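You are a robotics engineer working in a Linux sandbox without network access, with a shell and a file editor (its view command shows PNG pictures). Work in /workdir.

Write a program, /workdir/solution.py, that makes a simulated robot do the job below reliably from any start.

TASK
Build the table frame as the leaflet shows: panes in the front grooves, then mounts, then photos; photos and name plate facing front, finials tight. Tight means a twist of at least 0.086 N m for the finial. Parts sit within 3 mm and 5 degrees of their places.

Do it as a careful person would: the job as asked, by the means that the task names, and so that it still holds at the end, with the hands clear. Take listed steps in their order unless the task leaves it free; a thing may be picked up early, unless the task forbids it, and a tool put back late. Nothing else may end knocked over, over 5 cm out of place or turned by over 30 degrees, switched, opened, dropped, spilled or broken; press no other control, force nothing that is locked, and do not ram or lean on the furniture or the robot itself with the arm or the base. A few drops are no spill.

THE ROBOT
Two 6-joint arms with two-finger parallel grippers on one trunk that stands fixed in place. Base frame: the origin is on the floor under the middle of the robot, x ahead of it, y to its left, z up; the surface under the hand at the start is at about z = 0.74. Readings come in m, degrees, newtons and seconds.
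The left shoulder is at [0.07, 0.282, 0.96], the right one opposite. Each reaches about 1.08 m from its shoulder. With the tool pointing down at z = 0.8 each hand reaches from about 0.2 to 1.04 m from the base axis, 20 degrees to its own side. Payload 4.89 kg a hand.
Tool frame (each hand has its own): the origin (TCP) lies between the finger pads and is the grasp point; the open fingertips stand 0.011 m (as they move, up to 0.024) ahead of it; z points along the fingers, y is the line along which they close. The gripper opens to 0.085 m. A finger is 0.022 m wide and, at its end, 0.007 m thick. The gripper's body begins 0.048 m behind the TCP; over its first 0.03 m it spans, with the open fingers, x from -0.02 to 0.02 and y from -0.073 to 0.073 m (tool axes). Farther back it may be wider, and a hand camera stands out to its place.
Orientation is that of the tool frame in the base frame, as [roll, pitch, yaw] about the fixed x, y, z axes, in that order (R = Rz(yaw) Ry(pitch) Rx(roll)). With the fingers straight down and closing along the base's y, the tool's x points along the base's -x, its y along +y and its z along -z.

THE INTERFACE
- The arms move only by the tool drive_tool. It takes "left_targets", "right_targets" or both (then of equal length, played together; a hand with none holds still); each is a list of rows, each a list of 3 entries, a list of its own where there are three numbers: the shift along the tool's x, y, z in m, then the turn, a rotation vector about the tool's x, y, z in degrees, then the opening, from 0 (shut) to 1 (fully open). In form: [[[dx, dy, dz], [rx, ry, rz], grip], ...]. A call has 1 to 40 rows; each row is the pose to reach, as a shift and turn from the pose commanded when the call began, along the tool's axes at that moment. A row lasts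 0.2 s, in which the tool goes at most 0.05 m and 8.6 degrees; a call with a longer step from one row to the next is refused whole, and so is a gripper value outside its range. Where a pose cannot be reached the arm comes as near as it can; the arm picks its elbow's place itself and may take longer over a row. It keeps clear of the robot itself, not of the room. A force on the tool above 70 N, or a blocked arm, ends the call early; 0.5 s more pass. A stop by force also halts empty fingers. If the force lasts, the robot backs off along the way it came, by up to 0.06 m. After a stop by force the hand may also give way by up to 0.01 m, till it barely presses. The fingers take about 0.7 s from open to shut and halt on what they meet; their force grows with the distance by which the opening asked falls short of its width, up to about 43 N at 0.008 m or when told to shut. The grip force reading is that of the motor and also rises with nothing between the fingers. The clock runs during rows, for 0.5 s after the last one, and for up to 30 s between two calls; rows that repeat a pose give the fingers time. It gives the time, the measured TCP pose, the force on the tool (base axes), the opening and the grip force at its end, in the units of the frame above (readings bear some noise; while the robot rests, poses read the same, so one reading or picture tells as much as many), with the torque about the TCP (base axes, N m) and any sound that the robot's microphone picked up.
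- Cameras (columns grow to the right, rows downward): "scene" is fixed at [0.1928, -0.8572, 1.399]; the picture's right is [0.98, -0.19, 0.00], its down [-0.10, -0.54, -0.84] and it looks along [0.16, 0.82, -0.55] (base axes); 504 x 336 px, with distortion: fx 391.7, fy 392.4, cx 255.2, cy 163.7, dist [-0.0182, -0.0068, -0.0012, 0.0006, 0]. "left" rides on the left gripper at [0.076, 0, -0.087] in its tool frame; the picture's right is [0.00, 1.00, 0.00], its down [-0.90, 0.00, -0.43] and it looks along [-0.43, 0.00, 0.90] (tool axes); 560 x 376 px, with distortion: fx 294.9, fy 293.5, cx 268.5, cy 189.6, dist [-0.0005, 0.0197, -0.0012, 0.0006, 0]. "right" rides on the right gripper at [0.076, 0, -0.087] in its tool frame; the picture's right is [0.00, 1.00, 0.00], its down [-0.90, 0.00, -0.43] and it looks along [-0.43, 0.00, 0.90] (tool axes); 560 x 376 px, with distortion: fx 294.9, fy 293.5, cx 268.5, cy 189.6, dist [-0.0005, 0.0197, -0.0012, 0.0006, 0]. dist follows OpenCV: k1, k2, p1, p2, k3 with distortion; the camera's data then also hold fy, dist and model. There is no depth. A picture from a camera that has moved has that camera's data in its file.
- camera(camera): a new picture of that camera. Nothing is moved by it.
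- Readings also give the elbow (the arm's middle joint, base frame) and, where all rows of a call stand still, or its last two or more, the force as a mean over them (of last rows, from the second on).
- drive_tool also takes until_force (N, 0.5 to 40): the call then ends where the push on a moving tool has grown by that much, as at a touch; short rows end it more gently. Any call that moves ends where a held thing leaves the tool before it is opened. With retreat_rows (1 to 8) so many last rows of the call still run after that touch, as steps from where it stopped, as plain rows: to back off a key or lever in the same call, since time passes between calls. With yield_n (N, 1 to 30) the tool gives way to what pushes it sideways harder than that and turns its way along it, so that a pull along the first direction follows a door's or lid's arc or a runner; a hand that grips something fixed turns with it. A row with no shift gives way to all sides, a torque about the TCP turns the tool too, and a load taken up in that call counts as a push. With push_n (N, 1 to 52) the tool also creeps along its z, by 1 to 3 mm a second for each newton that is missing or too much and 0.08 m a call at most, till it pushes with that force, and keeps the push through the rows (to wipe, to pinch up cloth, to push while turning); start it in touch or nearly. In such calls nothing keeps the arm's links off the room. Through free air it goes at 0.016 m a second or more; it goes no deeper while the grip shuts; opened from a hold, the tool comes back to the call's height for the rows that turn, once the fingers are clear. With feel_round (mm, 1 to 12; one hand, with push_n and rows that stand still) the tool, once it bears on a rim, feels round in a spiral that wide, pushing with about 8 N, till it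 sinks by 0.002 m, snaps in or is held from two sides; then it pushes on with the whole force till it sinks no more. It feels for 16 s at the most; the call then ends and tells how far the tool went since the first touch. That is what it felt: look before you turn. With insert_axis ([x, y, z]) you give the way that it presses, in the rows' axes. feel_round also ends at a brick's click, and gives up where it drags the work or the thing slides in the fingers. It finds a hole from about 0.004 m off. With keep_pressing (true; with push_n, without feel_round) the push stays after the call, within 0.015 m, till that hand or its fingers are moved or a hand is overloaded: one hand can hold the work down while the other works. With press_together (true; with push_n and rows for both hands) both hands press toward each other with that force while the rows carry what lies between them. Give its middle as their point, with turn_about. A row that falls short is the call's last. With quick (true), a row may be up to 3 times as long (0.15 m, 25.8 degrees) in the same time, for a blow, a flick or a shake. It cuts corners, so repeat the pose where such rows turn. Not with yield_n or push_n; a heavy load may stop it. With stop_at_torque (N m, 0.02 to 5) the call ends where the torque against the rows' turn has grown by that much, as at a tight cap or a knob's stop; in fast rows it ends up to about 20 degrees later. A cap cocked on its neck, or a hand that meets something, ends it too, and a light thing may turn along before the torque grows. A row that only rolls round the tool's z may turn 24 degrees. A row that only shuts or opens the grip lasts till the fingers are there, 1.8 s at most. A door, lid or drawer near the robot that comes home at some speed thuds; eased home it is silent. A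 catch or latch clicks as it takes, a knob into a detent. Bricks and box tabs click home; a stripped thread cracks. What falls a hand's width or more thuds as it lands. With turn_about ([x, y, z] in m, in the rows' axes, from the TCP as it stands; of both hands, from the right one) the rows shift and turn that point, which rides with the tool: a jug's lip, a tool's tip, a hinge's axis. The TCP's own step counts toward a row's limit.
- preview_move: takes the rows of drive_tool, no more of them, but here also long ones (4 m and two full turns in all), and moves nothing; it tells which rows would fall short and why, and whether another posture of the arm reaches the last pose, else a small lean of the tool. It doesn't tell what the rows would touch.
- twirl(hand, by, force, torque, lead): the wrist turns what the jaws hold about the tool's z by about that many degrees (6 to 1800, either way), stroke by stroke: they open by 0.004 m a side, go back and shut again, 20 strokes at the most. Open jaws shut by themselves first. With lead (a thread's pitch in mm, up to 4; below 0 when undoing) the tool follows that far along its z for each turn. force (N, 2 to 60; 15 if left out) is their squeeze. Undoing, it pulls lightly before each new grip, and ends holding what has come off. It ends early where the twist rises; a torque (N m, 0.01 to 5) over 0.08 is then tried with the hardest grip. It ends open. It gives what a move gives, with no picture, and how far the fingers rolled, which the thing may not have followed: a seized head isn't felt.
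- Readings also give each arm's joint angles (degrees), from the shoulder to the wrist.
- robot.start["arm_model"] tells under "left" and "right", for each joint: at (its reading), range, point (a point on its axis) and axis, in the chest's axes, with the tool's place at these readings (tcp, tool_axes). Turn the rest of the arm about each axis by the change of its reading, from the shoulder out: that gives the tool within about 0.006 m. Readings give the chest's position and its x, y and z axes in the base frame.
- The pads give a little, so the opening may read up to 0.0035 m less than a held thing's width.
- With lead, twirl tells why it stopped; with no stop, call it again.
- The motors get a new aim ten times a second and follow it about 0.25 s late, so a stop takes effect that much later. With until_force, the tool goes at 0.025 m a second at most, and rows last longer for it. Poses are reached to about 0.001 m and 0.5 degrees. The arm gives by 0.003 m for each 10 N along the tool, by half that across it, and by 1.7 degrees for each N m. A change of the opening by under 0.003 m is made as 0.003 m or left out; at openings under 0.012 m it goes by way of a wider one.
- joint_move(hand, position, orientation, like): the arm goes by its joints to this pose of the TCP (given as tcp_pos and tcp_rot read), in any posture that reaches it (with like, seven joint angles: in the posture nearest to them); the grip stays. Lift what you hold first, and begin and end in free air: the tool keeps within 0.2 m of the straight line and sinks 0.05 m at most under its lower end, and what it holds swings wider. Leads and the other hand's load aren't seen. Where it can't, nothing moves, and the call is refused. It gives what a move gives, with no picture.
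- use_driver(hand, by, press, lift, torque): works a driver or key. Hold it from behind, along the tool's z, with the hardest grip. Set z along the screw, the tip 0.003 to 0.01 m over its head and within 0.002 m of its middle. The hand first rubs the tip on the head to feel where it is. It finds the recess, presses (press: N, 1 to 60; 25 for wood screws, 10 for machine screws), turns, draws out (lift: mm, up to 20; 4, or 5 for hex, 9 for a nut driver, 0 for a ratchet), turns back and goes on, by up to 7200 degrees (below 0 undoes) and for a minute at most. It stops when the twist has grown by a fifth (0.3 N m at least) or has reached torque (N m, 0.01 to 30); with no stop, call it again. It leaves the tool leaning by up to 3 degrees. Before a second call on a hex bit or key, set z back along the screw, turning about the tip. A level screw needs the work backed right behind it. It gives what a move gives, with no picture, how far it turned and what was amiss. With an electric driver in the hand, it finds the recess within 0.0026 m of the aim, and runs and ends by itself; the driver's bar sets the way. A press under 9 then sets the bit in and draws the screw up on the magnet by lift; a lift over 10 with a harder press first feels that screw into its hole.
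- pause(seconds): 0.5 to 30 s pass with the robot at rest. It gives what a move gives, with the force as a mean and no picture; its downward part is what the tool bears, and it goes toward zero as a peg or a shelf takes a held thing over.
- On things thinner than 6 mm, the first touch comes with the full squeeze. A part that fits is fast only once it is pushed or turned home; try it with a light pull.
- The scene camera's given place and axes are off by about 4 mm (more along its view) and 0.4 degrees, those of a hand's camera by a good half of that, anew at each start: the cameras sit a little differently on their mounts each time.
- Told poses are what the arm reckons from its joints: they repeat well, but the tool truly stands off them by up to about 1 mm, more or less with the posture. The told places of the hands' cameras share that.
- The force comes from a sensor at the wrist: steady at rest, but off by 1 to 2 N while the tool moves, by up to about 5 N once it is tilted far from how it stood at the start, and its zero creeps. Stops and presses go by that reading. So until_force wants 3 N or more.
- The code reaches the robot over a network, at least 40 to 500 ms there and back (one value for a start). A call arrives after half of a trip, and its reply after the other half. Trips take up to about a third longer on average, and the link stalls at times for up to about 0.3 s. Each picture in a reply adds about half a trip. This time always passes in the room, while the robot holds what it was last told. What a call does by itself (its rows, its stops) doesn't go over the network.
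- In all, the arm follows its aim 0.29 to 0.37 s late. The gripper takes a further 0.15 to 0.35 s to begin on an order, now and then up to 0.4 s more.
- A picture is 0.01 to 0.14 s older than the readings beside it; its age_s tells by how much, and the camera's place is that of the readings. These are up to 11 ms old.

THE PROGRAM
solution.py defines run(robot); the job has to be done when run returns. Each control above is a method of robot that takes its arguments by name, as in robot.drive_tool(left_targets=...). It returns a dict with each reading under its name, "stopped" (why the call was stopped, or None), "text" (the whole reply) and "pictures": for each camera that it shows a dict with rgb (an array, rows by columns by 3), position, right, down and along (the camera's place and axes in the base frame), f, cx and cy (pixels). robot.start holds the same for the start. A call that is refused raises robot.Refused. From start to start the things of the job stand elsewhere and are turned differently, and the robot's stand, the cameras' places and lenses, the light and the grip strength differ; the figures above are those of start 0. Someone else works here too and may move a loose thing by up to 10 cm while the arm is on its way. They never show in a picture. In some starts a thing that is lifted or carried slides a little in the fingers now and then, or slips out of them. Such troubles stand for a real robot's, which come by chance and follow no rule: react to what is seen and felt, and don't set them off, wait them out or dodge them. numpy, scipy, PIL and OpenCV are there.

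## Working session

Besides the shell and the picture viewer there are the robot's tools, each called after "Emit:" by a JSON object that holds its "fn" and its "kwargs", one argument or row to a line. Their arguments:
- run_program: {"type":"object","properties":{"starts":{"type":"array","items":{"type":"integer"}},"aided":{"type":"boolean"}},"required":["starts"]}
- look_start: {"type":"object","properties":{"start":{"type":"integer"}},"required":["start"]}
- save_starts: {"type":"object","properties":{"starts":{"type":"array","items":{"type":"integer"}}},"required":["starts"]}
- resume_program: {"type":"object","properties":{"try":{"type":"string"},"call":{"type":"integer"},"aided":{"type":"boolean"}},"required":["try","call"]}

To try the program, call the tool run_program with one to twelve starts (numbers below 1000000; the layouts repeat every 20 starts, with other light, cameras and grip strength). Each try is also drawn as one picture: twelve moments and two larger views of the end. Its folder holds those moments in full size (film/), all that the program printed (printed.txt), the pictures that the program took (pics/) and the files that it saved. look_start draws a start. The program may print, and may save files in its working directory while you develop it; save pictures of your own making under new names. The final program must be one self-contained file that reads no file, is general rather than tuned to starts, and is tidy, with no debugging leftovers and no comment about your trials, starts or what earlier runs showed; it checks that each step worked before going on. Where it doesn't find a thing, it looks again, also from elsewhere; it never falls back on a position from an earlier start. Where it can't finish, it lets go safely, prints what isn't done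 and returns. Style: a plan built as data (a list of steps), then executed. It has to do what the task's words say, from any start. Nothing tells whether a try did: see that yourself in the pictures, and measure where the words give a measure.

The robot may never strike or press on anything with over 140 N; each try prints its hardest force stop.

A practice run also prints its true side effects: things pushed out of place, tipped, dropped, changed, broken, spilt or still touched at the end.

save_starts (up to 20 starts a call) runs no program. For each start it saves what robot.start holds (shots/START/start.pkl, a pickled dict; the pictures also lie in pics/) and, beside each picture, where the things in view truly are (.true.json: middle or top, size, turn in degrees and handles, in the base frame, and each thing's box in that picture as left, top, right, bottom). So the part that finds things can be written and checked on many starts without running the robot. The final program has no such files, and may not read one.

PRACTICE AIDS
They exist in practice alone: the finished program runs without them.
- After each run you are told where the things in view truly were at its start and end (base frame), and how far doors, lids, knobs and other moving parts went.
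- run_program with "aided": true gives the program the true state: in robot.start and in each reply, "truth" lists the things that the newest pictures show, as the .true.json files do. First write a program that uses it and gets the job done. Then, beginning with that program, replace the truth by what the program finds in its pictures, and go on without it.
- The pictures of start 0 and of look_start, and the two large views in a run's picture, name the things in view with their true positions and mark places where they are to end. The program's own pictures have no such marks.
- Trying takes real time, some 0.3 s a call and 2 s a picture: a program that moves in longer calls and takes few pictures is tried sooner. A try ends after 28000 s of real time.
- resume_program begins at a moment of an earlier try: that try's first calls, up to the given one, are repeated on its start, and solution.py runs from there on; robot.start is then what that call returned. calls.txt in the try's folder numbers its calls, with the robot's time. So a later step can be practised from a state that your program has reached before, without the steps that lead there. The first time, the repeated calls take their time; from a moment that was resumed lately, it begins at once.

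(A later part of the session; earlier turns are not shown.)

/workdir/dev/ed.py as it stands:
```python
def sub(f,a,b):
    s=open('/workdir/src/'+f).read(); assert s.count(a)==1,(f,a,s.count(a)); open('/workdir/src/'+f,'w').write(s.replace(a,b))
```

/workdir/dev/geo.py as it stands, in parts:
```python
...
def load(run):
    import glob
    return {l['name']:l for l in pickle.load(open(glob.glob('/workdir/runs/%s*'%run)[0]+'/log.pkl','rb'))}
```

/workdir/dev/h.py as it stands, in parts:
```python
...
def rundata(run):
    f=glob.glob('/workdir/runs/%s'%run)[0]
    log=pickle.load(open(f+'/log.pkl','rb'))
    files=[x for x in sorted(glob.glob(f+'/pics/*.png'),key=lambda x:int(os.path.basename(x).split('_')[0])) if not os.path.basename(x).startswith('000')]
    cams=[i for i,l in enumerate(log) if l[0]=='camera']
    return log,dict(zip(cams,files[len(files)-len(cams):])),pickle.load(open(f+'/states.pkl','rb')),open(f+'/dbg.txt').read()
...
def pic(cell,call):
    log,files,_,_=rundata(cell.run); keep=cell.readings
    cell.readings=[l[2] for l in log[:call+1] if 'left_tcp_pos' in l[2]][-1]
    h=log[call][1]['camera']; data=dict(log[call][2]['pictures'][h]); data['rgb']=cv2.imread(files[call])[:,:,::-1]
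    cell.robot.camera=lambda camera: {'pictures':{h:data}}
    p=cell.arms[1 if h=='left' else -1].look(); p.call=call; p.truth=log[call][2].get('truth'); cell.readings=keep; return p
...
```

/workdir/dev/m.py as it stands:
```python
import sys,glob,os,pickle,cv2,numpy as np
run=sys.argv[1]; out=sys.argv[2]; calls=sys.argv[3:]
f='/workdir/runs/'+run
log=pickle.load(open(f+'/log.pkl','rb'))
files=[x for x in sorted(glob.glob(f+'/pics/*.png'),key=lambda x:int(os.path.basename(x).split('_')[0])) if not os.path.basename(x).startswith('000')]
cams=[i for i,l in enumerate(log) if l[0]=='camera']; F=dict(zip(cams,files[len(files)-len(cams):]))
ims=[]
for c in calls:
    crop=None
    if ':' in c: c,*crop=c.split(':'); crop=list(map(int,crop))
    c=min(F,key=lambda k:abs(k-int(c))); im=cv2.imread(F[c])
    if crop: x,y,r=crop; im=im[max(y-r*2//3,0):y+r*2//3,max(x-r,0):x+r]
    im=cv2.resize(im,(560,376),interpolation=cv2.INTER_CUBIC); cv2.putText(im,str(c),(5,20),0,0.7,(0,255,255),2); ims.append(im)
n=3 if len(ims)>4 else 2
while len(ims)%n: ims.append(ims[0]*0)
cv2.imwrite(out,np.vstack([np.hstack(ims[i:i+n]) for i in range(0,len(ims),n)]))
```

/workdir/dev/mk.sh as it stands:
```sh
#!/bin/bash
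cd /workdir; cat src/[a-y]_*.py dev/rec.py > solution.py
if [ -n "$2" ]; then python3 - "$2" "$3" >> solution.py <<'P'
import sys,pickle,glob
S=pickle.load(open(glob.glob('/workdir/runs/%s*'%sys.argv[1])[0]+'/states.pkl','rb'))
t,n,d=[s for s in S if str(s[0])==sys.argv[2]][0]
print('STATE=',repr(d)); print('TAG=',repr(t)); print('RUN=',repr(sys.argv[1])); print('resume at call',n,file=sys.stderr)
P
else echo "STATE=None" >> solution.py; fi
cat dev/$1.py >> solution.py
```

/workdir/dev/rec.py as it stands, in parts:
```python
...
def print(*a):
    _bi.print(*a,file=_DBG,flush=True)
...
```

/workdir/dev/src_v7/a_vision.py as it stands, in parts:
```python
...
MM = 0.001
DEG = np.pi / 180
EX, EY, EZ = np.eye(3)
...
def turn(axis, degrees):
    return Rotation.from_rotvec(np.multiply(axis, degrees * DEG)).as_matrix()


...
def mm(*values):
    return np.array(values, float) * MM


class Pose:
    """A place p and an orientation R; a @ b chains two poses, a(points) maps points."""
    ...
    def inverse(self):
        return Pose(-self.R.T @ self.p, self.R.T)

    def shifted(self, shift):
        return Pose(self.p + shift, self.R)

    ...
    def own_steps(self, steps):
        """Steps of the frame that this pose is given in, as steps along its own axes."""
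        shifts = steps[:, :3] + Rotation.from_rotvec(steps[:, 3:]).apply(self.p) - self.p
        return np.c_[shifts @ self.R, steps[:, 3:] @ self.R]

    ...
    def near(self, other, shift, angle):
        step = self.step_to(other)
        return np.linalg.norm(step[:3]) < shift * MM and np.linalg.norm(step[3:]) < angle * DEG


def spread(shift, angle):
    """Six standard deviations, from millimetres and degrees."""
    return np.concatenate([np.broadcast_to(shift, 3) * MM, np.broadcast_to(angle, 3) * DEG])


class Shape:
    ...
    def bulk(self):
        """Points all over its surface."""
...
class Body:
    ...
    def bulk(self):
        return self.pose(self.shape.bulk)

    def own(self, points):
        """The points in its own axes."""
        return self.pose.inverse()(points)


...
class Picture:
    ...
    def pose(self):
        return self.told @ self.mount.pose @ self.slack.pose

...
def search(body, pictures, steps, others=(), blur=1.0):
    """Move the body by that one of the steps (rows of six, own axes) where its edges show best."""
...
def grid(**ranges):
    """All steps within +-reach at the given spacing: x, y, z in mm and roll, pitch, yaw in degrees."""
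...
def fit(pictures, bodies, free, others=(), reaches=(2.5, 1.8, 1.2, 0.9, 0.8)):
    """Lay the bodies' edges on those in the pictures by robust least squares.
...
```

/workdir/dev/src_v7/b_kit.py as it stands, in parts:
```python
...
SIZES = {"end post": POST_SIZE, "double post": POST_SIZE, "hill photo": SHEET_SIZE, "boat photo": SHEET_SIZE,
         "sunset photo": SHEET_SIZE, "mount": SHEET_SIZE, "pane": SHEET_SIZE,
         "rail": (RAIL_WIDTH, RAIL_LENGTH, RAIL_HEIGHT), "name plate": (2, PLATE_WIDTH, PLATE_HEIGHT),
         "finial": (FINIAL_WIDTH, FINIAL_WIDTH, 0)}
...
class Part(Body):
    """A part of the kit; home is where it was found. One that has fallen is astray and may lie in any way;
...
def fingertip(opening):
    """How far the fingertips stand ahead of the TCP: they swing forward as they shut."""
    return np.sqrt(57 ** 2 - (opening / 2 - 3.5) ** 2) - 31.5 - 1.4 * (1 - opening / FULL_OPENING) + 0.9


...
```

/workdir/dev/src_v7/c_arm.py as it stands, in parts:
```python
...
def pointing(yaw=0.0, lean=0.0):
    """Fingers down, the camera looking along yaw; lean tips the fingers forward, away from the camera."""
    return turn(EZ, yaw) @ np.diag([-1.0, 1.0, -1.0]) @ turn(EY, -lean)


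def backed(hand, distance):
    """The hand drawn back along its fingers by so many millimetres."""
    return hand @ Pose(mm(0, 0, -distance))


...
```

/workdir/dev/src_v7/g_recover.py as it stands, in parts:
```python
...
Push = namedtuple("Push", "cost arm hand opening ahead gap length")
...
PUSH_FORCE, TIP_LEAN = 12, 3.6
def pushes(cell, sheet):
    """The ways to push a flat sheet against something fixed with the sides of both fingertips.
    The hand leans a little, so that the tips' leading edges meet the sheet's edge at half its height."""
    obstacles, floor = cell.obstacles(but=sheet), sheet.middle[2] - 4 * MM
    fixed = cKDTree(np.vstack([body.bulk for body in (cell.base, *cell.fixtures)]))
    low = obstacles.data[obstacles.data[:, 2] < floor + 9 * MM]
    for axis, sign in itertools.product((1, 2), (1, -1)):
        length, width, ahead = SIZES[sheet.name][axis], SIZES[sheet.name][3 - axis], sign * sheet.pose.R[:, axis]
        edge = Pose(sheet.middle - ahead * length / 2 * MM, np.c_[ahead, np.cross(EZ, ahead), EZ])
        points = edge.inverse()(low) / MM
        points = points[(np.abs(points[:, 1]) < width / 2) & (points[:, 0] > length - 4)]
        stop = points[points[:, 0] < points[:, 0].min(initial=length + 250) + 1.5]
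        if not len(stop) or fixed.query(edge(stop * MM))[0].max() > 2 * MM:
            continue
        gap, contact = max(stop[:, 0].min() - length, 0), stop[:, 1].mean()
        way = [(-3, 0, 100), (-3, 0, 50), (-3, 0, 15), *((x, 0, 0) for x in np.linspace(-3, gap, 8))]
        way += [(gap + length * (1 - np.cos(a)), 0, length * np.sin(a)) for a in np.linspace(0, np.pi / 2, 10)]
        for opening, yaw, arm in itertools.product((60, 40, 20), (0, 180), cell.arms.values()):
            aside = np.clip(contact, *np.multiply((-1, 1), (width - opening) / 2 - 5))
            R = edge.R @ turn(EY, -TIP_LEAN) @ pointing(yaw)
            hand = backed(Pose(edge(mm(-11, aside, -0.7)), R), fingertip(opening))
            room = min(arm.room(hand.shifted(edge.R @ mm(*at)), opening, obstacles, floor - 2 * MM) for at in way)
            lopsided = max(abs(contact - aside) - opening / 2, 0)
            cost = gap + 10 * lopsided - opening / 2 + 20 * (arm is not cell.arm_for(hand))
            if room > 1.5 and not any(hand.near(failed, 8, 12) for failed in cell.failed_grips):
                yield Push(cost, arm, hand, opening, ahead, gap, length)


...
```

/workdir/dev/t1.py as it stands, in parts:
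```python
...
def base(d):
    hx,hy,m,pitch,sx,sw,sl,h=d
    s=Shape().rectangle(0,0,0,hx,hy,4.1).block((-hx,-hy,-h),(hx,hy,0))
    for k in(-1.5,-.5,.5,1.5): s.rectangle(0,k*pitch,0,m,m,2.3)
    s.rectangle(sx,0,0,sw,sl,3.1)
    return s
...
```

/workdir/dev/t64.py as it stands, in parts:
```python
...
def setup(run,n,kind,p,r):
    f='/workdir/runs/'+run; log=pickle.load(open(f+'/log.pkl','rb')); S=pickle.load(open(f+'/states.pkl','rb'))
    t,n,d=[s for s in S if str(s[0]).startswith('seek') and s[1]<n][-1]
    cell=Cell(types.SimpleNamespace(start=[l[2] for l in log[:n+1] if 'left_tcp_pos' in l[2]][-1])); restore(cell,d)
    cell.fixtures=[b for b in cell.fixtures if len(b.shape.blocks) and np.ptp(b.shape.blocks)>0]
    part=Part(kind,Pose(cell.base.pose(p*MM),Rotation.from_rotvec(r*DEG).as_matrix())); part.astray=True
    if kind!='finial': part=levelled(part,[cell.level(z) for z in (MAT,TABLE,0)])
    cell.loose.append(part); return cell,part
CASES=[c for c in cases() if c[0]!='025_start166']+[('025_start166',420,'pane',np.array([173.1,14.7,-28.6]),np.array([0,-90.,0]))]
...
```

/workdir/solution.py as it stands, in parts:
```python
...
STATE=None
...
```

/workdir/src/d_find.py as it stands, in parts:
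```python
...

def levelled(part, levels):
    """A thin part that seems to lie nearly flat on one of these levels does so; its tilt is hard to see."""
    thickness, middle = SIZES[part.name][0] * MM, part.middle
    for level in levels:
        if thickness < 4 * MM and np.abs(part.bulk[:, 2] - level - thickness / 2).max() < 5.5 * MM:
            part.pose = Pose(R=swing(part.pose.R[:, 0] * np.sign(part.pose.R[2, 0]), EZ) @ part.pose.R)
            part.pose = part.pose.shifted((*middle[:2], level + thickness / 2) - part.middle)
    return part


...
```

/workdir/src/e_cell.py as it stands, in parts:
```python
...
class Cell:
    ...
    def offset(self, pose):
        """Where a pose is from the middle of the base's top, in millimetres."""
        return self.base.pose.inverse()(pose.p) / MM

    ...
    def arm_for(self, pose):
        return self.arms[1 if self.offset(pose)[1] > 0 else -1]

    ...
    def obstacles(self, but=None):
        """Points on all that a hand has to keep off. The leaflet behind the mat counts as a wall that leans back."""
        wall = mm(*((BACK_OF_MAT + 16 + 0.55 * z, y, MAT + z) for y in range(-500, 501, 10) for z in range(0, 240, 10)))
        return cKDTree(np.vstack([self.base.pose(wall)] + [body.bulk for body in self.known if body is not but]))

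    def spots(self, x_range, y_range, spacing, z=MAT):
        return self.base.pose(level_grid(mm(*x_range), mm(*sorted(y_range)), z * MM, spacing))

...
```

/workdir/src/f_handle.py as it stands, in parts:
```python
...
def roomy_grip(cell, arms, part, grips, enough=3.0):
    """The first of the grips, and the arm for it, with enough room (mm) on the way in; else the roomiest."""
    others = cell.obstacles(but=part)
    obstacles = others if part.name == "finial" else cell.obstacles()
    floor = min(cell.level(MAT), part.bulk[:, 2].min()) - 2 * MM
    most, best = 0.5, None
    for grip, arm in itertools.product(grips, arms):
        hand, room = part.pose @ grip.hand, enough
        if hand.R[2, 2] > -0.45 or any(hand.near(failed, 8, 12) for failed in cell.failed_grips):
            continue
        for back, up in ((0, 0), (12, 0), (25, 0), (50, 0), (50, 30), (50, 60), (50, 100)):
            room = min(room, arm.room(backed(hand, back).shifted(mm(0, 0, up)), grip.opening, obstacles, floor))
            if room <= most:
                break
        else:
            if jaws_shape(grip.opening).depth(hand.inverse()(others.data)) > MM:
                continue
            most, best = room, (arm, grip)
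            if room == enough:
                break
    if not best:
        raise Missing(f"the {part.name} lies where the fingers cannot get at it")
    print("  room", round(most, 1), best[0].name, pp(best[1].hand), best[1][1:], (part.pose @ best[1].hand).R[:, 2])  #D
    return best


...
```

```bash
cd /workdir; python3 - <<'P'
exec(open('dev/ed.py').read())
sub('g_recover.py','''    low = obstacles.data[obstacles.data[:, 2] < floor + 9 * MM]
''','''    low = np.vstack([body.bulk[body.bulk[:, 2] < floor + 9 * MM] for body in cell.known if body is not sheet])
''')
sub('g_recover.py','''        for opening, yaw, arm in itertools.product((60, 40, 20), (0, 180), cell.arms.values()):
            aside = np.clip(contact, *np.multiply((-1, 1), (width - opening) / 2 - 5))
''','''        for opening, yaw, arm, off in itertools.product((60, 40, 20), (0, 180), cell.arms.values(), (0, 12, -12)):
            aside = np.clip(contact, *np.multiply((-1, 1), (width - opening) / 2 - 5 - abs(off))) + off
''')
sub('d_find.py','''def levelled(part, levels):
    """A thin part that seems to lie nearly flat on one of these levels does so; its tilt is hard to see."""
    thickness, middle = SIZES[part.name][0] * MM, part.middle
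    for level in levels:
        if thickness < 4 * MM and np.abs(part.bulk[:, 2] - level - thickness / 2).max() < 5.5 * MM:
''','''def levelled(part, levels):
    """A thin part that seems to lie nearly flat on one of these levels does so; its tilt is hard to see."""
    thickness, middle = SIZES[part.name][0] * MM, part.middle
    for level in levels:
        heights = (part.bulk[:, 2] - level - thickness / 2) / MM
        if thickness < 4 * MM and heights.max() < 5.5 and abs(heights.mean()) < 5:
''')
P
cat > dev/t65.py <<'P'
exec(open('/workdir/dev/t64.py').read().split("if __name__")[0])
for i in (2,4,16):
    cell,part=setup(*CASES[i])
    print(i,[(round(p.cost),p.arm.name,round(p.gap),p.ahead,p.opening,cell.offset(p.hand)) for p in sorted(pushes(cell,part),key=lambda p:p.cost)[:3]])
cell,part=setup(*CASES[7]); print([(b.name,cell.offset(b.pose)) for b in cell.known if np.linalg.norm((b.pose.p-part.pose.p)[:2])<0.12])
P
python3 dev/t65.py
```

```text
2 [(112, 'left', 142, array([ 0., -1.,  0.]), 60, array([100.04,  47.53,  -9.98])), (112, 'left', 142, array([ 0., -1.,  0.]), 60, array([112.13,  47.55,  -9.98])), (112, 'left', 142, array([ 0., -1.,  0.]), 60, array([88.13, 47.52, -9.98]))]
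4 []
16 [(327, 'right', 87, array([0., 1., 0.]), 60, array([105.12, -42.  ,  -9.98])), (327, 'right', 87, array([0., 1., 0.]), 60, array([105.12, -42.  ,  -9.98])), (337, 'right', 87, array([0., 1., 0.]), 40, array([ 95.12, -42.24,  -6.23]))]
[('base', array([0., 0., 0.])), ('double post', array([  0.19, -50.44,  -0.  ])), ('double post', array([-0.07, 50.58,  0.  ])), ('boat photo', array([ 6.33,  0.43, -0.  ])), ('mount', array([-0.39,  0.98, -0.  ])), ('pane', array([ -6.12, 102.52,  -0.  ])), ('pane', array([-6.52,  0.41, -0.  ])), ('rail', array([  0.02,  -0.04, 128.  ])), ('finial', array([  0.08,  50.4 , 155.7 ])), ('finial', array([ -0.2 , -50.56, 155.7 ])), ('fixture', array([0., 0., 0.])), ('fixture', array([-163.01,   -0.12,  -29.84])), ('name plate', array([-70.06,   1.47, -29.  ]))]
```

```bash
cd /workdir; python3 - <<'P'
exec(open('dev/ed.py').read())
sub('g_recover.py','''        for opening, yaw, arm, off in itertools.product((60, 40, 20), (0, 180), cell.arms.values(), (0, 12, -12)):
            aside = np.clip(contact, *np.multiply((-1, 1), (width - opening) / 2 - 5 - abs(off))) + off
            R = edge.R @ turn(EY, -TIP_LEAN) @ pointing(yaw)
            hand = backed(Pose(edge(mm(-11, aside, -0.7)), R), fingertip(opening))
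            room = min(arm.room(hand.shifted(edge.R @ mm(*at)), opening, obstacles, floor - 2 * MM) for at in way)
            lopsided = max(abs(contact - aside) - opening / 2, 0)
            cost = gap + 10 * lopsided - opening / 2 + 20 * (arm is not cell.arm_for(hand))
            if room > 1.5 and not any(hand.near(failed, 8, 12) for failed in cell.failed_grips):
                yield Push(cost, arm, hand, opening, ahead, gap, length)
''','''        for opening, yaw, arm, share in itertools.product((60, 40, 20), (0, 180), cell.arms.values(), range(-5, 6)):
            aside = share / 5 * ((width - opening) / 2 - 5)
            R = edge.R @ turn(EY, -TIP_LEAN) @ pointing(yaw)
            hand = backed(Pose(edge(mm(-11, aside, -0.7)), R), fingertip(opening))
            rooms = (arm.room(hand.shifted(edge.R @ mm(*at)), opening, obstacles, floor - 2 * MM) for at in way)
            lopsided = max(abs(contact - aside) - opening / 2, 0) + abs(contact - aside) / 50
            cost = gap + 10 * lopsided - opening / 2 + 20 * (arm is not cell.arm_for(hand))
            if all(room > 1.5 for room in rooms) and not cell.has_failed(hand):
                yield Push(cost, arm, hand, opening, ahead, gap, length)
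''')
sub('f_handle.py','''        if hand.R[2, 2] > -0.45 or any(hand.near(failed, 8, 12) for failed in cell.failed_grips):''','''        if hand.R[2, 2] > -0.45 or cell.has_failed(hand):''')
sub('e_cell.py','''    def spots(self''','''    def has_failed(self, hand):
        return any(hand.near(failed, 8, 12) for failed in self.failed_grips)

    def spots(self''')
P
time python3 dev/t65.py | head -3; bash dev/mk.sh e10 025_start166 seek418; sed -n 415,420p runs/025_start166/calls.txt | cut -c1-150
```

```text
2 [(112, 'left', 142, array([ 0., -1.,  0.]), 60, array([99.53, 47.53, -9.98])), (112, 'left', 142, array([ 0., -1.,  0.]), 60, array([99.53, 47.53, -9.98])), (113, 'left', 142, array([ 0., -1.,  0.]), 60, array([105.23,  47.54,  -9.98]))]
4 []
16 [(210, 'right', 87, array([0., 1., 0.]), 60, array([ 92.52, -42.01,  -9.98])), (210, 'right', 87, array([0., 1., 0.]), 60, array([ 92.52, -42.01,  -9.98])), (230, 'left', 87, array([0., 1., 0.]), 60, array([ 92.52, -42.01,  -9.98]))]
415 775.6 s drive_tool
416 779.2 s drive_tool
417 781.3 s drive_tool
418 784.2 s drive_tool
419 788.2 s drive_tool
420 788.3 s camera
real	0m27.348s
user	0m23.387s
sys	0m4.146s
resume at call 418
```

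```bash
cd /workdir; tail -c 1500 solution.py | head -8 | cut -c1-200; grep -c "^STATE=" solution.py; ls runs | tail -3; python3 -m py_compile solution.py && echo ok
```

```text
387994401467675, -0.00023979047482184396], [0.0028385275584864025, 0.9999953366870739, -0.001126661175770626], [0.0002429877217188353, 0.0011259759517405449, 0.9999993365673414]]), ([0.42, 0.45, 1.122
TAG= 'seek418'
RUN= '025_start166'
import traceback
def run(robot):
    r=Rec(robot); cell=Cell(r)
    try:
        try:
1
025_start169
025_start170
025_start171
ok
```

Emit:
{"fn": "resume_program", "kwargs": {
  "try": "025_start166",
  "call": 418
}}

```text
start 166: the program ran to its end; ended at 1370 s after 269 calls; force stops 0; side effects: none; picture: runs/026_start166/film.png
truly, at the start (base frame, m): double grooved post middle [0.417, 0.2, 0.835], turned -90.0 degrees; double grooved post middle [0.417, -0.3, 0.835], turned -90.0 degrees; end post middle [0.317, -0.3, 0.835], turned -90.0 degrees; small window mount middle [0.562, 0.315, 0.815], turned -90.0 degrees; hill photo middle [0.417, -0.422, 0.815], turned -90.0 degrees; small pane middle [0.387, 0.315, 0.815], turned -90.0 degrees; small window mount middle [0.562, 0.195, 0.815], turned -90.0 degrees; boat photo middle [0.532, -0.408, 0.815], turned -90.0 degrees; small pane middle [0.472, 0.315, 0.815], turned -90.0 degrees; small window mount middle [0.562, -0.29, 0.815], turned -90.0 degrees; sunset photo middle [0.302, -0.408, 0.815], turned -90.0 degrees; top rail middle [0.359, -0.05, 0.758], turned -90.0 degrees; name plate middle [0.299, -0.05, 0.767], turned -90.0 degrees; finial middle [0.299, 0.09, 0.765], turned -90.0 degrees; finial middle [0.299, 0.03, 0.765], turned -90.0 degrees; finial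 middle [0.299, -0.13, 0.765], turned -90.0 degrees
truly, at the end (base frame, m): end post middle [0.462, 0.103, 0.845], turned -90.0 degrees; double grooved post middle [0.462, 0.002, 0.845], turned -90.0 degrees; double grooved post middle [0.462, -0.1, 0.845], turned -90.0 degrees; end post middle [0.462, -0.201, 0.845], turned 90.0 degrees; small pane middle [0.302, 0.316, 0.815], turned -90.0 degrees; small window mount middle [0.463, -0.151, 0.845], turned -90.0 degrees; hill photo middle [0.468, 0.053, 0.845], turned -90.0 degrees; small pane middle [0.57, 0.058, 0.753], turned -84.0 degrees; small window mount middle [0.462, 0.053, 0.845], turned -91.0 degrees; boat photo middle [0.468, -0.05, 0.845], turned -90.0 degrees; small pane middle [0.455, 0.053, 0.845], turned -90.0 degrees; small window mount middle [0.461, -0.051, 0.845], turned -90.0 degrees; sunset photo middle [0.469, -0.151, 0.845], turned -90.0 degrees; top rail middle [0.359, -0.049, 0.758], turned -90.0 degrees; name plate middle [0.299, -0.049, 0.767], turned -90.0 degrees; finial middle [0.299, 0.091, 0.765], turned -90.0 degrees
```

```bash
cd /workdir; cut -c1-190 runs/026_start166/dbg.txt | grep -v "^  raise" | head -70; grep "^  raise" runs/026_start166/dbg.txt | cut -c1-120 | head -14
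```

```text
STEP pane 1 0
  VIEWS 'pane' [2, 4, 6, 8, 10, 13, 15, 17, 19, 21, 23]
  guess 0.51 [ 0.3   0.08 16.06  0.05 -0.12  0.01]
  guess 0.31 [ 0.1  -7.56  0.03  0.41 -3.94 -0.31]
  locate pane 80 [1.07 0.66 0.63 0.63 0.62 0.61] [ 630.87  -35.71  748.74 -123.65   -2.24  127.87]
  sought pane [ 41.94  15.56 -28.7 ] [ 0.37 90.   -0.37] True
  push right [ 87.9  -41.47  -9.98] (60, array([ 0.01,  1.  , -0.  ]), 85.99382265060066, 88.9)
  down [ 3.82 -0.48 -0.23  0.01 -0.    0.13] [-0.4 -0.3  1.5]
  wedged [-88.31  -0.33   5.37  -0.1    0.5   -0.07] [ 0.6 -1.2  0.2]
pane 2: the pane slid off the fingertips
  VIEWS 'pane' [47, 49, 51, 53, 55, 58, 60, 62, 64, 66]
  guess 0.36 [ 0.22 -0.04 -0.12  0.26  0.89 -0.3 ]
  locate pane 80 [1.25 1.25 1.21 1.14 1.04 0.63] [506.91  51.89 753.49  -2.98  91.86   0.77]
  sought pane [ 44.86 102.14 -28.7 ] [-1.87 89.99  1.87] True
  push left [93.6  47.47 -9.98] (60, array([-0.04,  1.  ,  0.  ]), 0, 88.9)
  down [ 2.75  1.    0.24  0.11 -0.2   0.18] [-1.3  1.4  0.5]
  wedged [-1.58  0.82 -0.19  0.2  -0.   -0.02] [-0.9 -1.3  0.2]
pane 2: the pane slid off the fingertips
  VIEWS 'pane' [99, 101, 103, 105, 107, 109, 112, 114, 116, 118, 120]
  guess 0.24 [ 0.12  0.26 -0.05  0.18 -0.    0.28]
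  locate pane 80 [1.25 1.23 1.14 0.75 0.6  0.6 ] [ 632.79   61.75  749.32  124.79    7.08 -128.45]
  sought pane [ 44.08 103.68 -28.7 ] [-2.95 89.96  2.95] True
  push left [88.42 49.81 -9.98] (60, array([-0.07,  1.  ,  0.  ]), 0, 88.9)
  down [-2.93  1.4   0.13 -0.21 -0.    0.15] [-0.7  1.1  0.8]
  wedged [ 0.15  0.3   0.22 -0.19 -0.5  -0.15] [-1.1 -0.7 -0.3]
  room 3.0 left [  0.   -51.45  63.5  -69.28 -69.28 -69.28] (15, 2.6) [-0.  0. -1.]
  take pane 0.0 [-0.43  0.05 -0.7  -0.1  -0.1   0.05] [-1.   0.4  0.3] 19.8
pane 2: the fingers did not get hold of the pane
  VIEWS 'pane' [163, 165, 167, 169, 171, 173]
  guess 0.23 [-0.21 -0.61  0.94 -0.15  0.43  0.28]
  locate pane 80 [1.19 1.14 0.78 0.65 0.64 0.58] [ 505.78   46.97  753.4  -126.76   -1.08 -123.05]
  sought pane [ 43.75  97.28 -28.7 ] [-2.24 89.98  2.24] True
  push left [92.94 43.01 -9.98] (60, array([-0.05,  1.  ,  0.  ]), 3.997668230152513, 88.9)
  down [-2.24  0.07  0.37  0.02  0.1  -0.34] [-0.8  0.6  0. ]
  wedged [ 7.2   0.44 -0.04 -0.07  0.   -0.54] [-0.5 -1.3 -0.3]
pane 2: the pane slid off the fingertips
  VIEWS 'pane' [193, 195, 197, 199, 201, 203, 206, 208, 210, 212, 214]
  guess 0.3 [-0.33 -7.38 -0.5   0.16  1.14 -0.16]
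  locate pane 80 [1.27 1.24 1.15 1.14 0.58 0.57] [ 505.4    53.12  751.24 -124.51   -0.03 -122.66]
  sought pane [ 43.39 103.42 -28.7 ] [-2.91 89.97  2.91] True
  push left [99.06 50.26 -9.98] (60, array([-0.06,  1.  ,  0.  ]), 0, 88.9)
  down [-2.29 -1.3   0.07 -0.01  0.2   0.21] [-1.   0.9  0.4]
  wedged [ 0.81 -0.6  -0.44 -0.28 -0.5  -0.29] [-0.7 -1.3  0.1]
pane 2: the pane slid off the fingertips
  VIEWS 'pane' [244, 246, 248, 250, 252, 254, 257, 259, 261, 263, 265]
  guess 0.24 [0.06 0.18 0.12 0.1  0.05 0.29]
  locate pane 80 [1.25 1.24 1.23 1.2  0.6  0.58] [ 632.64   64.59  756.38  122.92    2.11 -122.16]
  sought pane [ 44.27 102.21 -25.69] [-7.42 89.53  1.54] True
Stopping: the pane lies where the fingers cannot get at it
Traceback (most recent call last):
  File "solution.py", line 2234, in run
    build(cell)
    ~~~~~^^^^^^
  File "solution.py", line 2144, in build
    part, seat = perform(cell, step)
                 ~~~~~~~^^^^^^^^^^^^
  File "solution.py", line 2133, in perform
    return step.action(cell, step.kind, seat), seat
           ~~~~~~~~~~~^^^^^^^^^^^^^^^^^^^^^^^
  File "solution.py", line 2014, in slide_sheet
    arm = fetch(cell, kind, seat)
  File "solution.py", line 1564, in fetch
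    return regrip(cell, pick_up(cell, [arm, arm.other], part, grips), facing)
                        ~~~~~~~^^^^^^^^^^^^^^^^^^^^^^^^^^^^^^^^^^^^^
  File "solution.py", line 1526, in pick_up
    arm, grip = roomy_grip(cell, arms, part, grips)
                ~~~~~~~~~~^^^^^^^^^^^^^^^^^^^^^^^^^
  File "solution.py", line 1499, in roomy_grip
    raise Missing(f"the {part.name} lies where the fingers cannot get at it")
<run_path>.Missing: the pane lies where the fingers cannot get at it
  raise 0 9.1 84.4 [ 0.1 -9.1  0.3] [ -0.31 -86.8    0.  ]
  raise 0 9.1 83.9 [ 0.3 -9.1  0.2] [ -0.31 -86.7    0.  ]
  raise 3 8.2 83.3 [ 1.2 -8.3 -0.8] [ -0.01 -86.4    3.7 ]
  raise 6 9.8 82.9 [ 1.2 -9.8  0.2] [ -0.51 -85.9    7.6 ]
  raise 12 10.9 82.7 [  1.2 -10.9   1.3] [  0.29 -84.5   17.4 ]
  raise 18 9.9 82.4 [ 1.7 -9.9  1.7] [  0.79 -81.5   26.4 ]
  raise 24 -0.3 80.3 [ 0.2 -0.2 -1.2] [ -0.91 -75.4   33.4 ]
  raise 30 0.1 78.2 [ 0.8 -0.9 -1.3] [ -0.61 -69.7   40.1 ]
  raise 36 -0.9 76.0 [ 0.   0.2 -1.3] [ -0.71 -63.    46.3 ]
  raise 42 -1.2 73.8 [ 0.3  0.2 -1.5] [ -0.51 -56.4   50.7 ]
  raise 0 9.0 84.4 [ 1.8 -8.9 -0.4] [  3.51 -86.53   0.3 ]
  raise 0 9.2 83.9 [ 1.2 -9.2 -0.1] [  3.51 -86.53  -0.2 ]
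  raise 3 10.3 83.6 [  1.7 -10.3  -0.7] [  3.91 -86.13   4.5 ]
  raise 6 11.4 83.5 [  3.1 -11.3   0.2] [  3.11 -85.83   9.  ]
```

```bash
cd /workdir; grep "^  raise" runs/026_start166/dbg.txt | cut -c1-90 | sed -n '15,80p' | awk '{printf "%s:%s:%s ", $2,$3,$4} END {print ""}'; grep -n camera runs/026_start166/calls.txt | sed -n '1,400p' | awk '{printf "%s ", $1}' | tail -c 500; echo; python3 - <<'P'
import pickle
log=pickle.load(open('/workdir/runs/026_start166/log.pkl','rb'))
print([i for i,l in enumerate(log) if l[0]=='camera'][10:50])
P
```

```text
12:9.8:83.1 18:11.5:83.1 24:10.5:82.8 30:7.7:82.1 36:5.9:81.0 42:5.1:79.9 48:7.2:79.0 54:7.6:78.3 60:7.2:77.5 66:8.5:76.9 72:6.6:76.0 78:5.7:74.9 84:4.4:73.6 0:6.7:84.0 0:9.0:83.5 3:11.0:83.3 6:9.8:83.0 12:9.8:82.6 18:11.1:82.4 24:11.1:82.3 30:10.2:82.0 36:10.2:81.7 42:7.9:81.0 48:9.2:80.5 54:9.3:80.0 60:9.4:79.6 66:8.9:79.1 72:9.8:78.7 78:10.3:78.4 84:11.2:78.3 90:11.3:78.1 0:8.2:84.3 0:8.4:83.6 3:-0.1:81.6 6:0.2:79.6 12:-0.0:77.5 18:-0.4:75.4 24:-0.4:73.3 0:8.8:84.4 0:8.7:83.8 3:9.1:83.3 6:11.7:83.2 12:10.8:83.0 18:10.1:82.7 24:7.4:81.9 30:6.1:80.9 36:3.8:79.5 42:4.9:78.3 48:5.6:77.2 54:7.0:76.4 60:5.9:75.4 66:5.6:74.3 
471 473:473 476:476 478:478 480:480 482:482 484:484 492:492 494:494 501:501 507:507 517:517 519:519 521:521 523:523 525:525 527:527 530:530 532:532 534:534 536:536 538:538 546:546 548:548 555:555 561:561 567:567 569:569 571:571 581:581 583:583 585:585 587:587 589:589 591:591 598:598 600:600 611:611 613:613 615:615 617:617 619:619 621:621 624:624 626:626 628:628 630:630 632:632 640:640 642:642 649:649 655:655 662:662 664:664 666:666 668:668 670:670 672:672 675:675 677:677 679:679 681:681 683:683 
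[23, 30, 32, 39, 47, 49, 51, 53, 55, 58, 60, 62, 64, 66, 74, 76, 83, 89, 99, 101, 103, 105, 107, 109, 112, 114, 116, 118, 120, 128, 130, 137, 143, 149, 151, 153, 163, 165, 167, 169]
```

```bash
cd /workdir; python3 dev/m.py 026_start166 v/a.png 32 39 83 137 143 153
```

```text
(no output)
```

View /workdir/v/a.png

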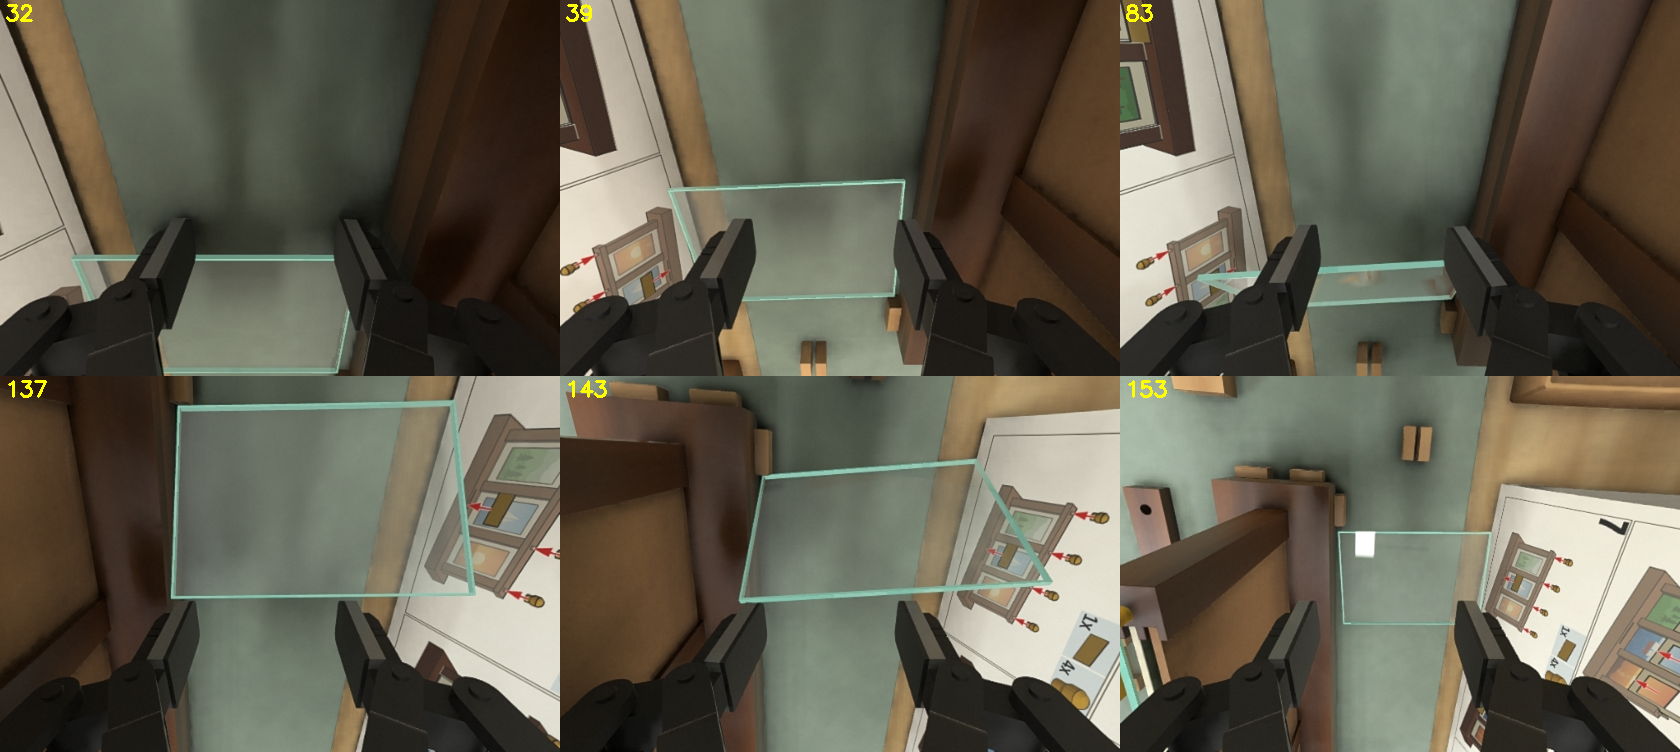

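```bash
cd /workdir; grep -E -A3 "^  raise 90" runs/0*/dbg.txt | cut -c6-150 | head -40; grep -E "^  (push|raise (0|30|60|90) )" runs/026*/dbg.txt | cut -c1-110 | sed -n '11,17p'; python3 dev/m.py 026_start166 v/a.png 128 130 149 151
```

```text
021_start127/dbg.txt:  raise 90 16.4 83.4 [ 1.1 -1.4 16.4] [ 0.05 -0.09 87.2 ]
021_start127/dbg.txt-     #35 drive r t=598 [ 446.3 -306.6  900.9] [180.0, -3.6, 176.4] F [0.9, -0.4, -1.1] w 0.0601 stopped in row 2 (right hand
021_start127/dbg.txt-  room 3.0 right [  0.    51.45  63.5   69.28  69.28 -69.28] (15, 2.6) [-0.  0. -1.]
021_start127/dbg.txt-  take mount 2.4 [ 0.15 -0.54 -0.26  0.1  -0.2   0.18] [ 1.5 -0.5 -0.1] 23.2

026_start166/dbg.txt:  raise 90 11.3 78.1 [-4.  -1.2 11.3] [ 0.19 -1.01 84.2 ]
026_start166/dbg.txt-  room 3.0 left [  0.   -51.45  63.5  -69.28 -69.28 -69.28] (15, 2.6) [-0.  0. -1.]
026_start166/dbg.txt-  take pane 0.0 [-0.43  0.05 -0.7  -0.1  -0.1   0.05] [-1.   0.4  0.3] 19.8
026_start166/dbg.txt-pane 2: the fingers did not get hold of the pane
  raise 0 6.7 84.0 [-0.7 -6.8 -0.3] [  6.49 -86.61   0.8 ]
  raise 0 9.0 83.5 [ 0.1 -9.  -0.5] [  6.29 -86.51   0.5 ]
  raise 30 10.2 82.0 [ 0.2 -9.4  4.2] [  5.79 -74.51  44.2 ]
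  raise 60 9.4 79.6 [-2.3 -5.5  7.8] [  3.09 -42.41  73.7 ]
  raise 90 11.3 78.1 [-4.  -1.2 11.3] [ 0.19 -1.01 84.2 ]
  push left [92.94 43.01 -9.98] (60, array([-0.05,  1.  ,  0.  ]), 3.997668230152513, 88.9)
  raise 0 8.2 84.3 [ 0.7 -8.2 -0.8] [  3.93 -86.79   0.3 ]
```

View /workdir/v/a.png

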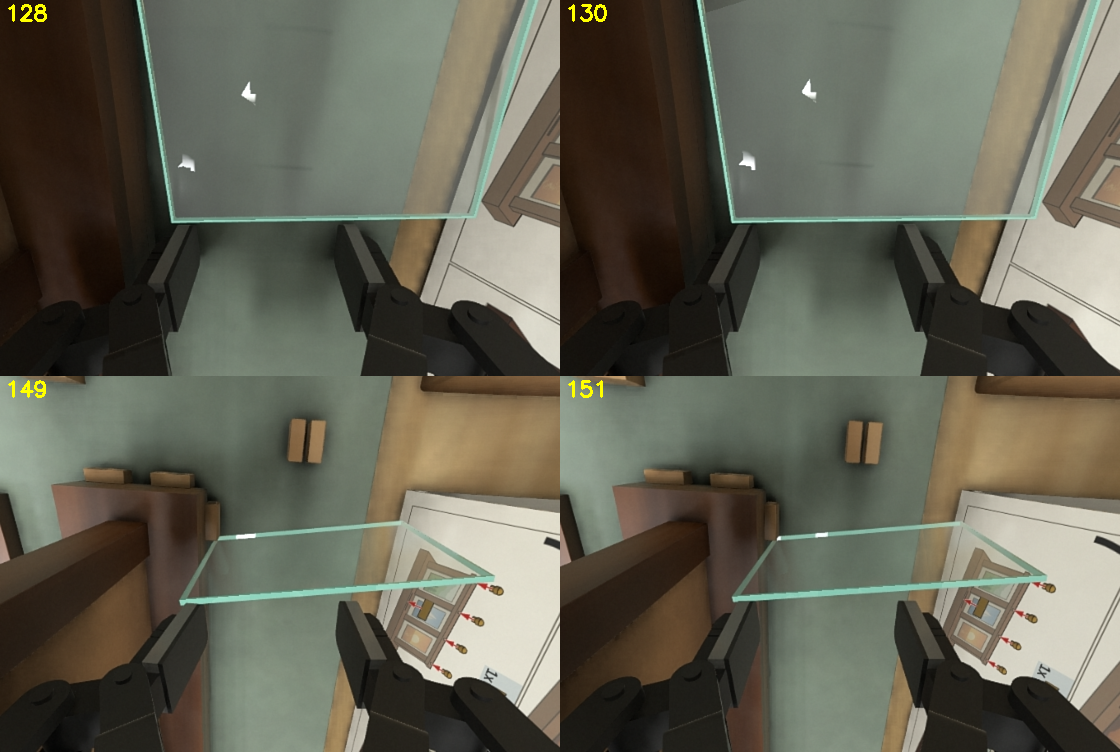

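```bash
cd /workdir; grep -n -A22 "^def settle(" src/a_vision.py; grep -n -A6 "^def fit(\|^def search(\|^def spread(\|^def grid(" src/a_vision.py | grep -v "^--" | cut -c1-170; cat > dev/t66.py <<'P'
exec(open('/workdir/dev/h.py').read())
run='026_start166'; print([s[0] for s in rundata(run)[2]])
cell=load(run,[s[0] for s in rundata(run)[2]][2])
flat=Pose(cell.base.pose(mm(44.08,103.68,-28.7)),Rotation.from_rotvec(np.array([-2.95,89.96,2.95])*DEG).as_matrix())
for call,angle in ((137,30),(143,60),(149,90),(151,90)):
    sheet=Part('pane',flat); ahead=flat.R[:,1]*np.sign(flat.R[1,1]); across=np.cross(EZ,ahead)
    pivot=Pose(sheet.middle+ahead*88.9/2*MM); sheet.pose=pivot@Pose(R=turn(across,angle))@pivot.inverse()@sheet.pose
    p=pic(cell,call); before=sheet.pose
    frame=Pose(pivot.p,np.c_[ahead,across,EZ]); own=sheet.pose.inverse()@frame
    steps=own.own_steps(grid(x=(6,1),pitch=(10,1),yaw=(9,1.5))) if 0 else (frame.inverse()@sheet.pose).own_steps(grid(x=(6,1),pitch=(10,1),yaw=(9,1.5)))
    s=search(sheet,[p],steps,cell.frame); sh=fit([p],[sheet],{sheet:spread(2,2)},cell.frame,(1.5,1,0.8))[sheet]
    n=sheet.pose.R[:,0]*np.sign(sheet.pose.R[:,0]@ahead)
    print(call,round(s,2),round(sh,2),'lean fwd',-np.arcsin(n[2])/DEG,[cell.offset(Pose(q)).round(1) for q in sheet.pose(mm((0,-44.4,0),(0,44.4,0),(0,-44.4,127),(0,44.4,127)))],cell.offset(Pose(p.told.p)))
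P
python3 dev/t66.py
```

```text
458:def settle(body, pictures, freedom, others, searches):
459-    """Fit a body where it is thought to be. Each of the searches (steps, margin) counts only if it
460-    fits better by its margin, since close edges are easily taken for one another."""
461-    start, tried = body.pose, []
462-    for steps, margin in [(grid(), 0), *searches]:
463-        body.pose = start
464-        search(body, pictures, steps, others, blur=0.8)
465-        share = fit(pictures, [body], {body: freedom}, others, reaches=(1.2, 0.9, 0.8))[body]
466-        tried.append((share - margin, share, body.pose))
467-    _, share, body.pose = max(tried, key=lambda result: result[0])
468-    return share
94:def spread(shift, angle):
95-    """Six standard deviations, from millimetres and degrees."""
96-    return np.concatenate([np.broadcast_to(shift, 3) * MM, np.broadcast_to(angle, 3) * DEG])
97-
98-
99-class Shape:
100-    """Points along the edges of a thing, and the blocks that it is made of (built in mm)."""
389:def search(body, pictures, steps, others=(), blur=1.0):
390-    """Move the body by that one of the steps (rows of six, own axes) where its edges show best."""
391-    turns = Rotation.from_rotvec(steps[:, 3:]).as_matrix()
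392-    score, count = np.zeros(len(steps)), 0
393-    for picture in pictures:
394-        points, normals = picture.edge_samples(body, others)
395-        if not len(points):
408:def grid(**ranges):
409-    """All steps within +-reach at the given spacing: x, y, z in mm and roll, pitch, yaw in degrees."""
410-    axes = []
411-    for name, scale in zip(("x", "y", "z", "roll", "pitch", "yaw"), spread(1, 1)):
412-        reach, spacing = ranges.get(name, (0, 1))
413-        count = round(reach / spacing)
414-        axes.append(np.arange(-count, count + 1) * spacing * scale)
418:def fit(pictures, bodies, free, others=(), reaches=(2.5, 1.8, 1.2, 0.9, 0.8)):
419-    """Lay the bodies' edges on those in the pictures by robust least squares.
420-
421-    free maps whatever may move (bodies, camera mounts, slacks) to its six standard deviations.
422-    Returns for each body the share of its edge points in view that found an edge."""
423-    column = {body: 6 * i for i, body in enumerate(free)}
424-    start = {body: body.pose for body in free}
['seek0', 'seek45', 'seek97', 'seek161', 'seek191', 'seek242']
137 0.71 0.49 lean fwd -60.96640388488509 [array([46.6, 70.5, 15.2]), array([ 41. , 147.9, -27.9]), array([173.3,  79. ,  14.1]), array([167.7, 156.4, -28.9])] [ 83.98 132.23 124.99]
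143 0.73 0.66 lean fwd -29.4050482570852 [array([ 47.9, 103.1,  49.2]), array([ 41.9, 146.2, -28.2]), array([173.8, 120.2,  48.9]), array([167.7, 163.4, -28.4])] [ 82.18 163.62 155.07]
149 0.57 0.43 lean fwd -1.2519525871532418 [array([ 42.3, 141.1,  59.7]), array([ 41.9, 143. , -29.1]), array([166.9, 165.8,  59.7]), array([166.5, 167.7, -29.1])] [ 79.58 204.44 166.03]
151 0.64 0.74 lean fwd -1.1367688705721108 [array([ 40.2, 143.9,  58. ]), array([ 42.7, 146. , -30.7]), array([165.7, 163.1,  62.1]), array([168.2, 165.2, -26.7])] [ 79.38 205.3  169.05]
```

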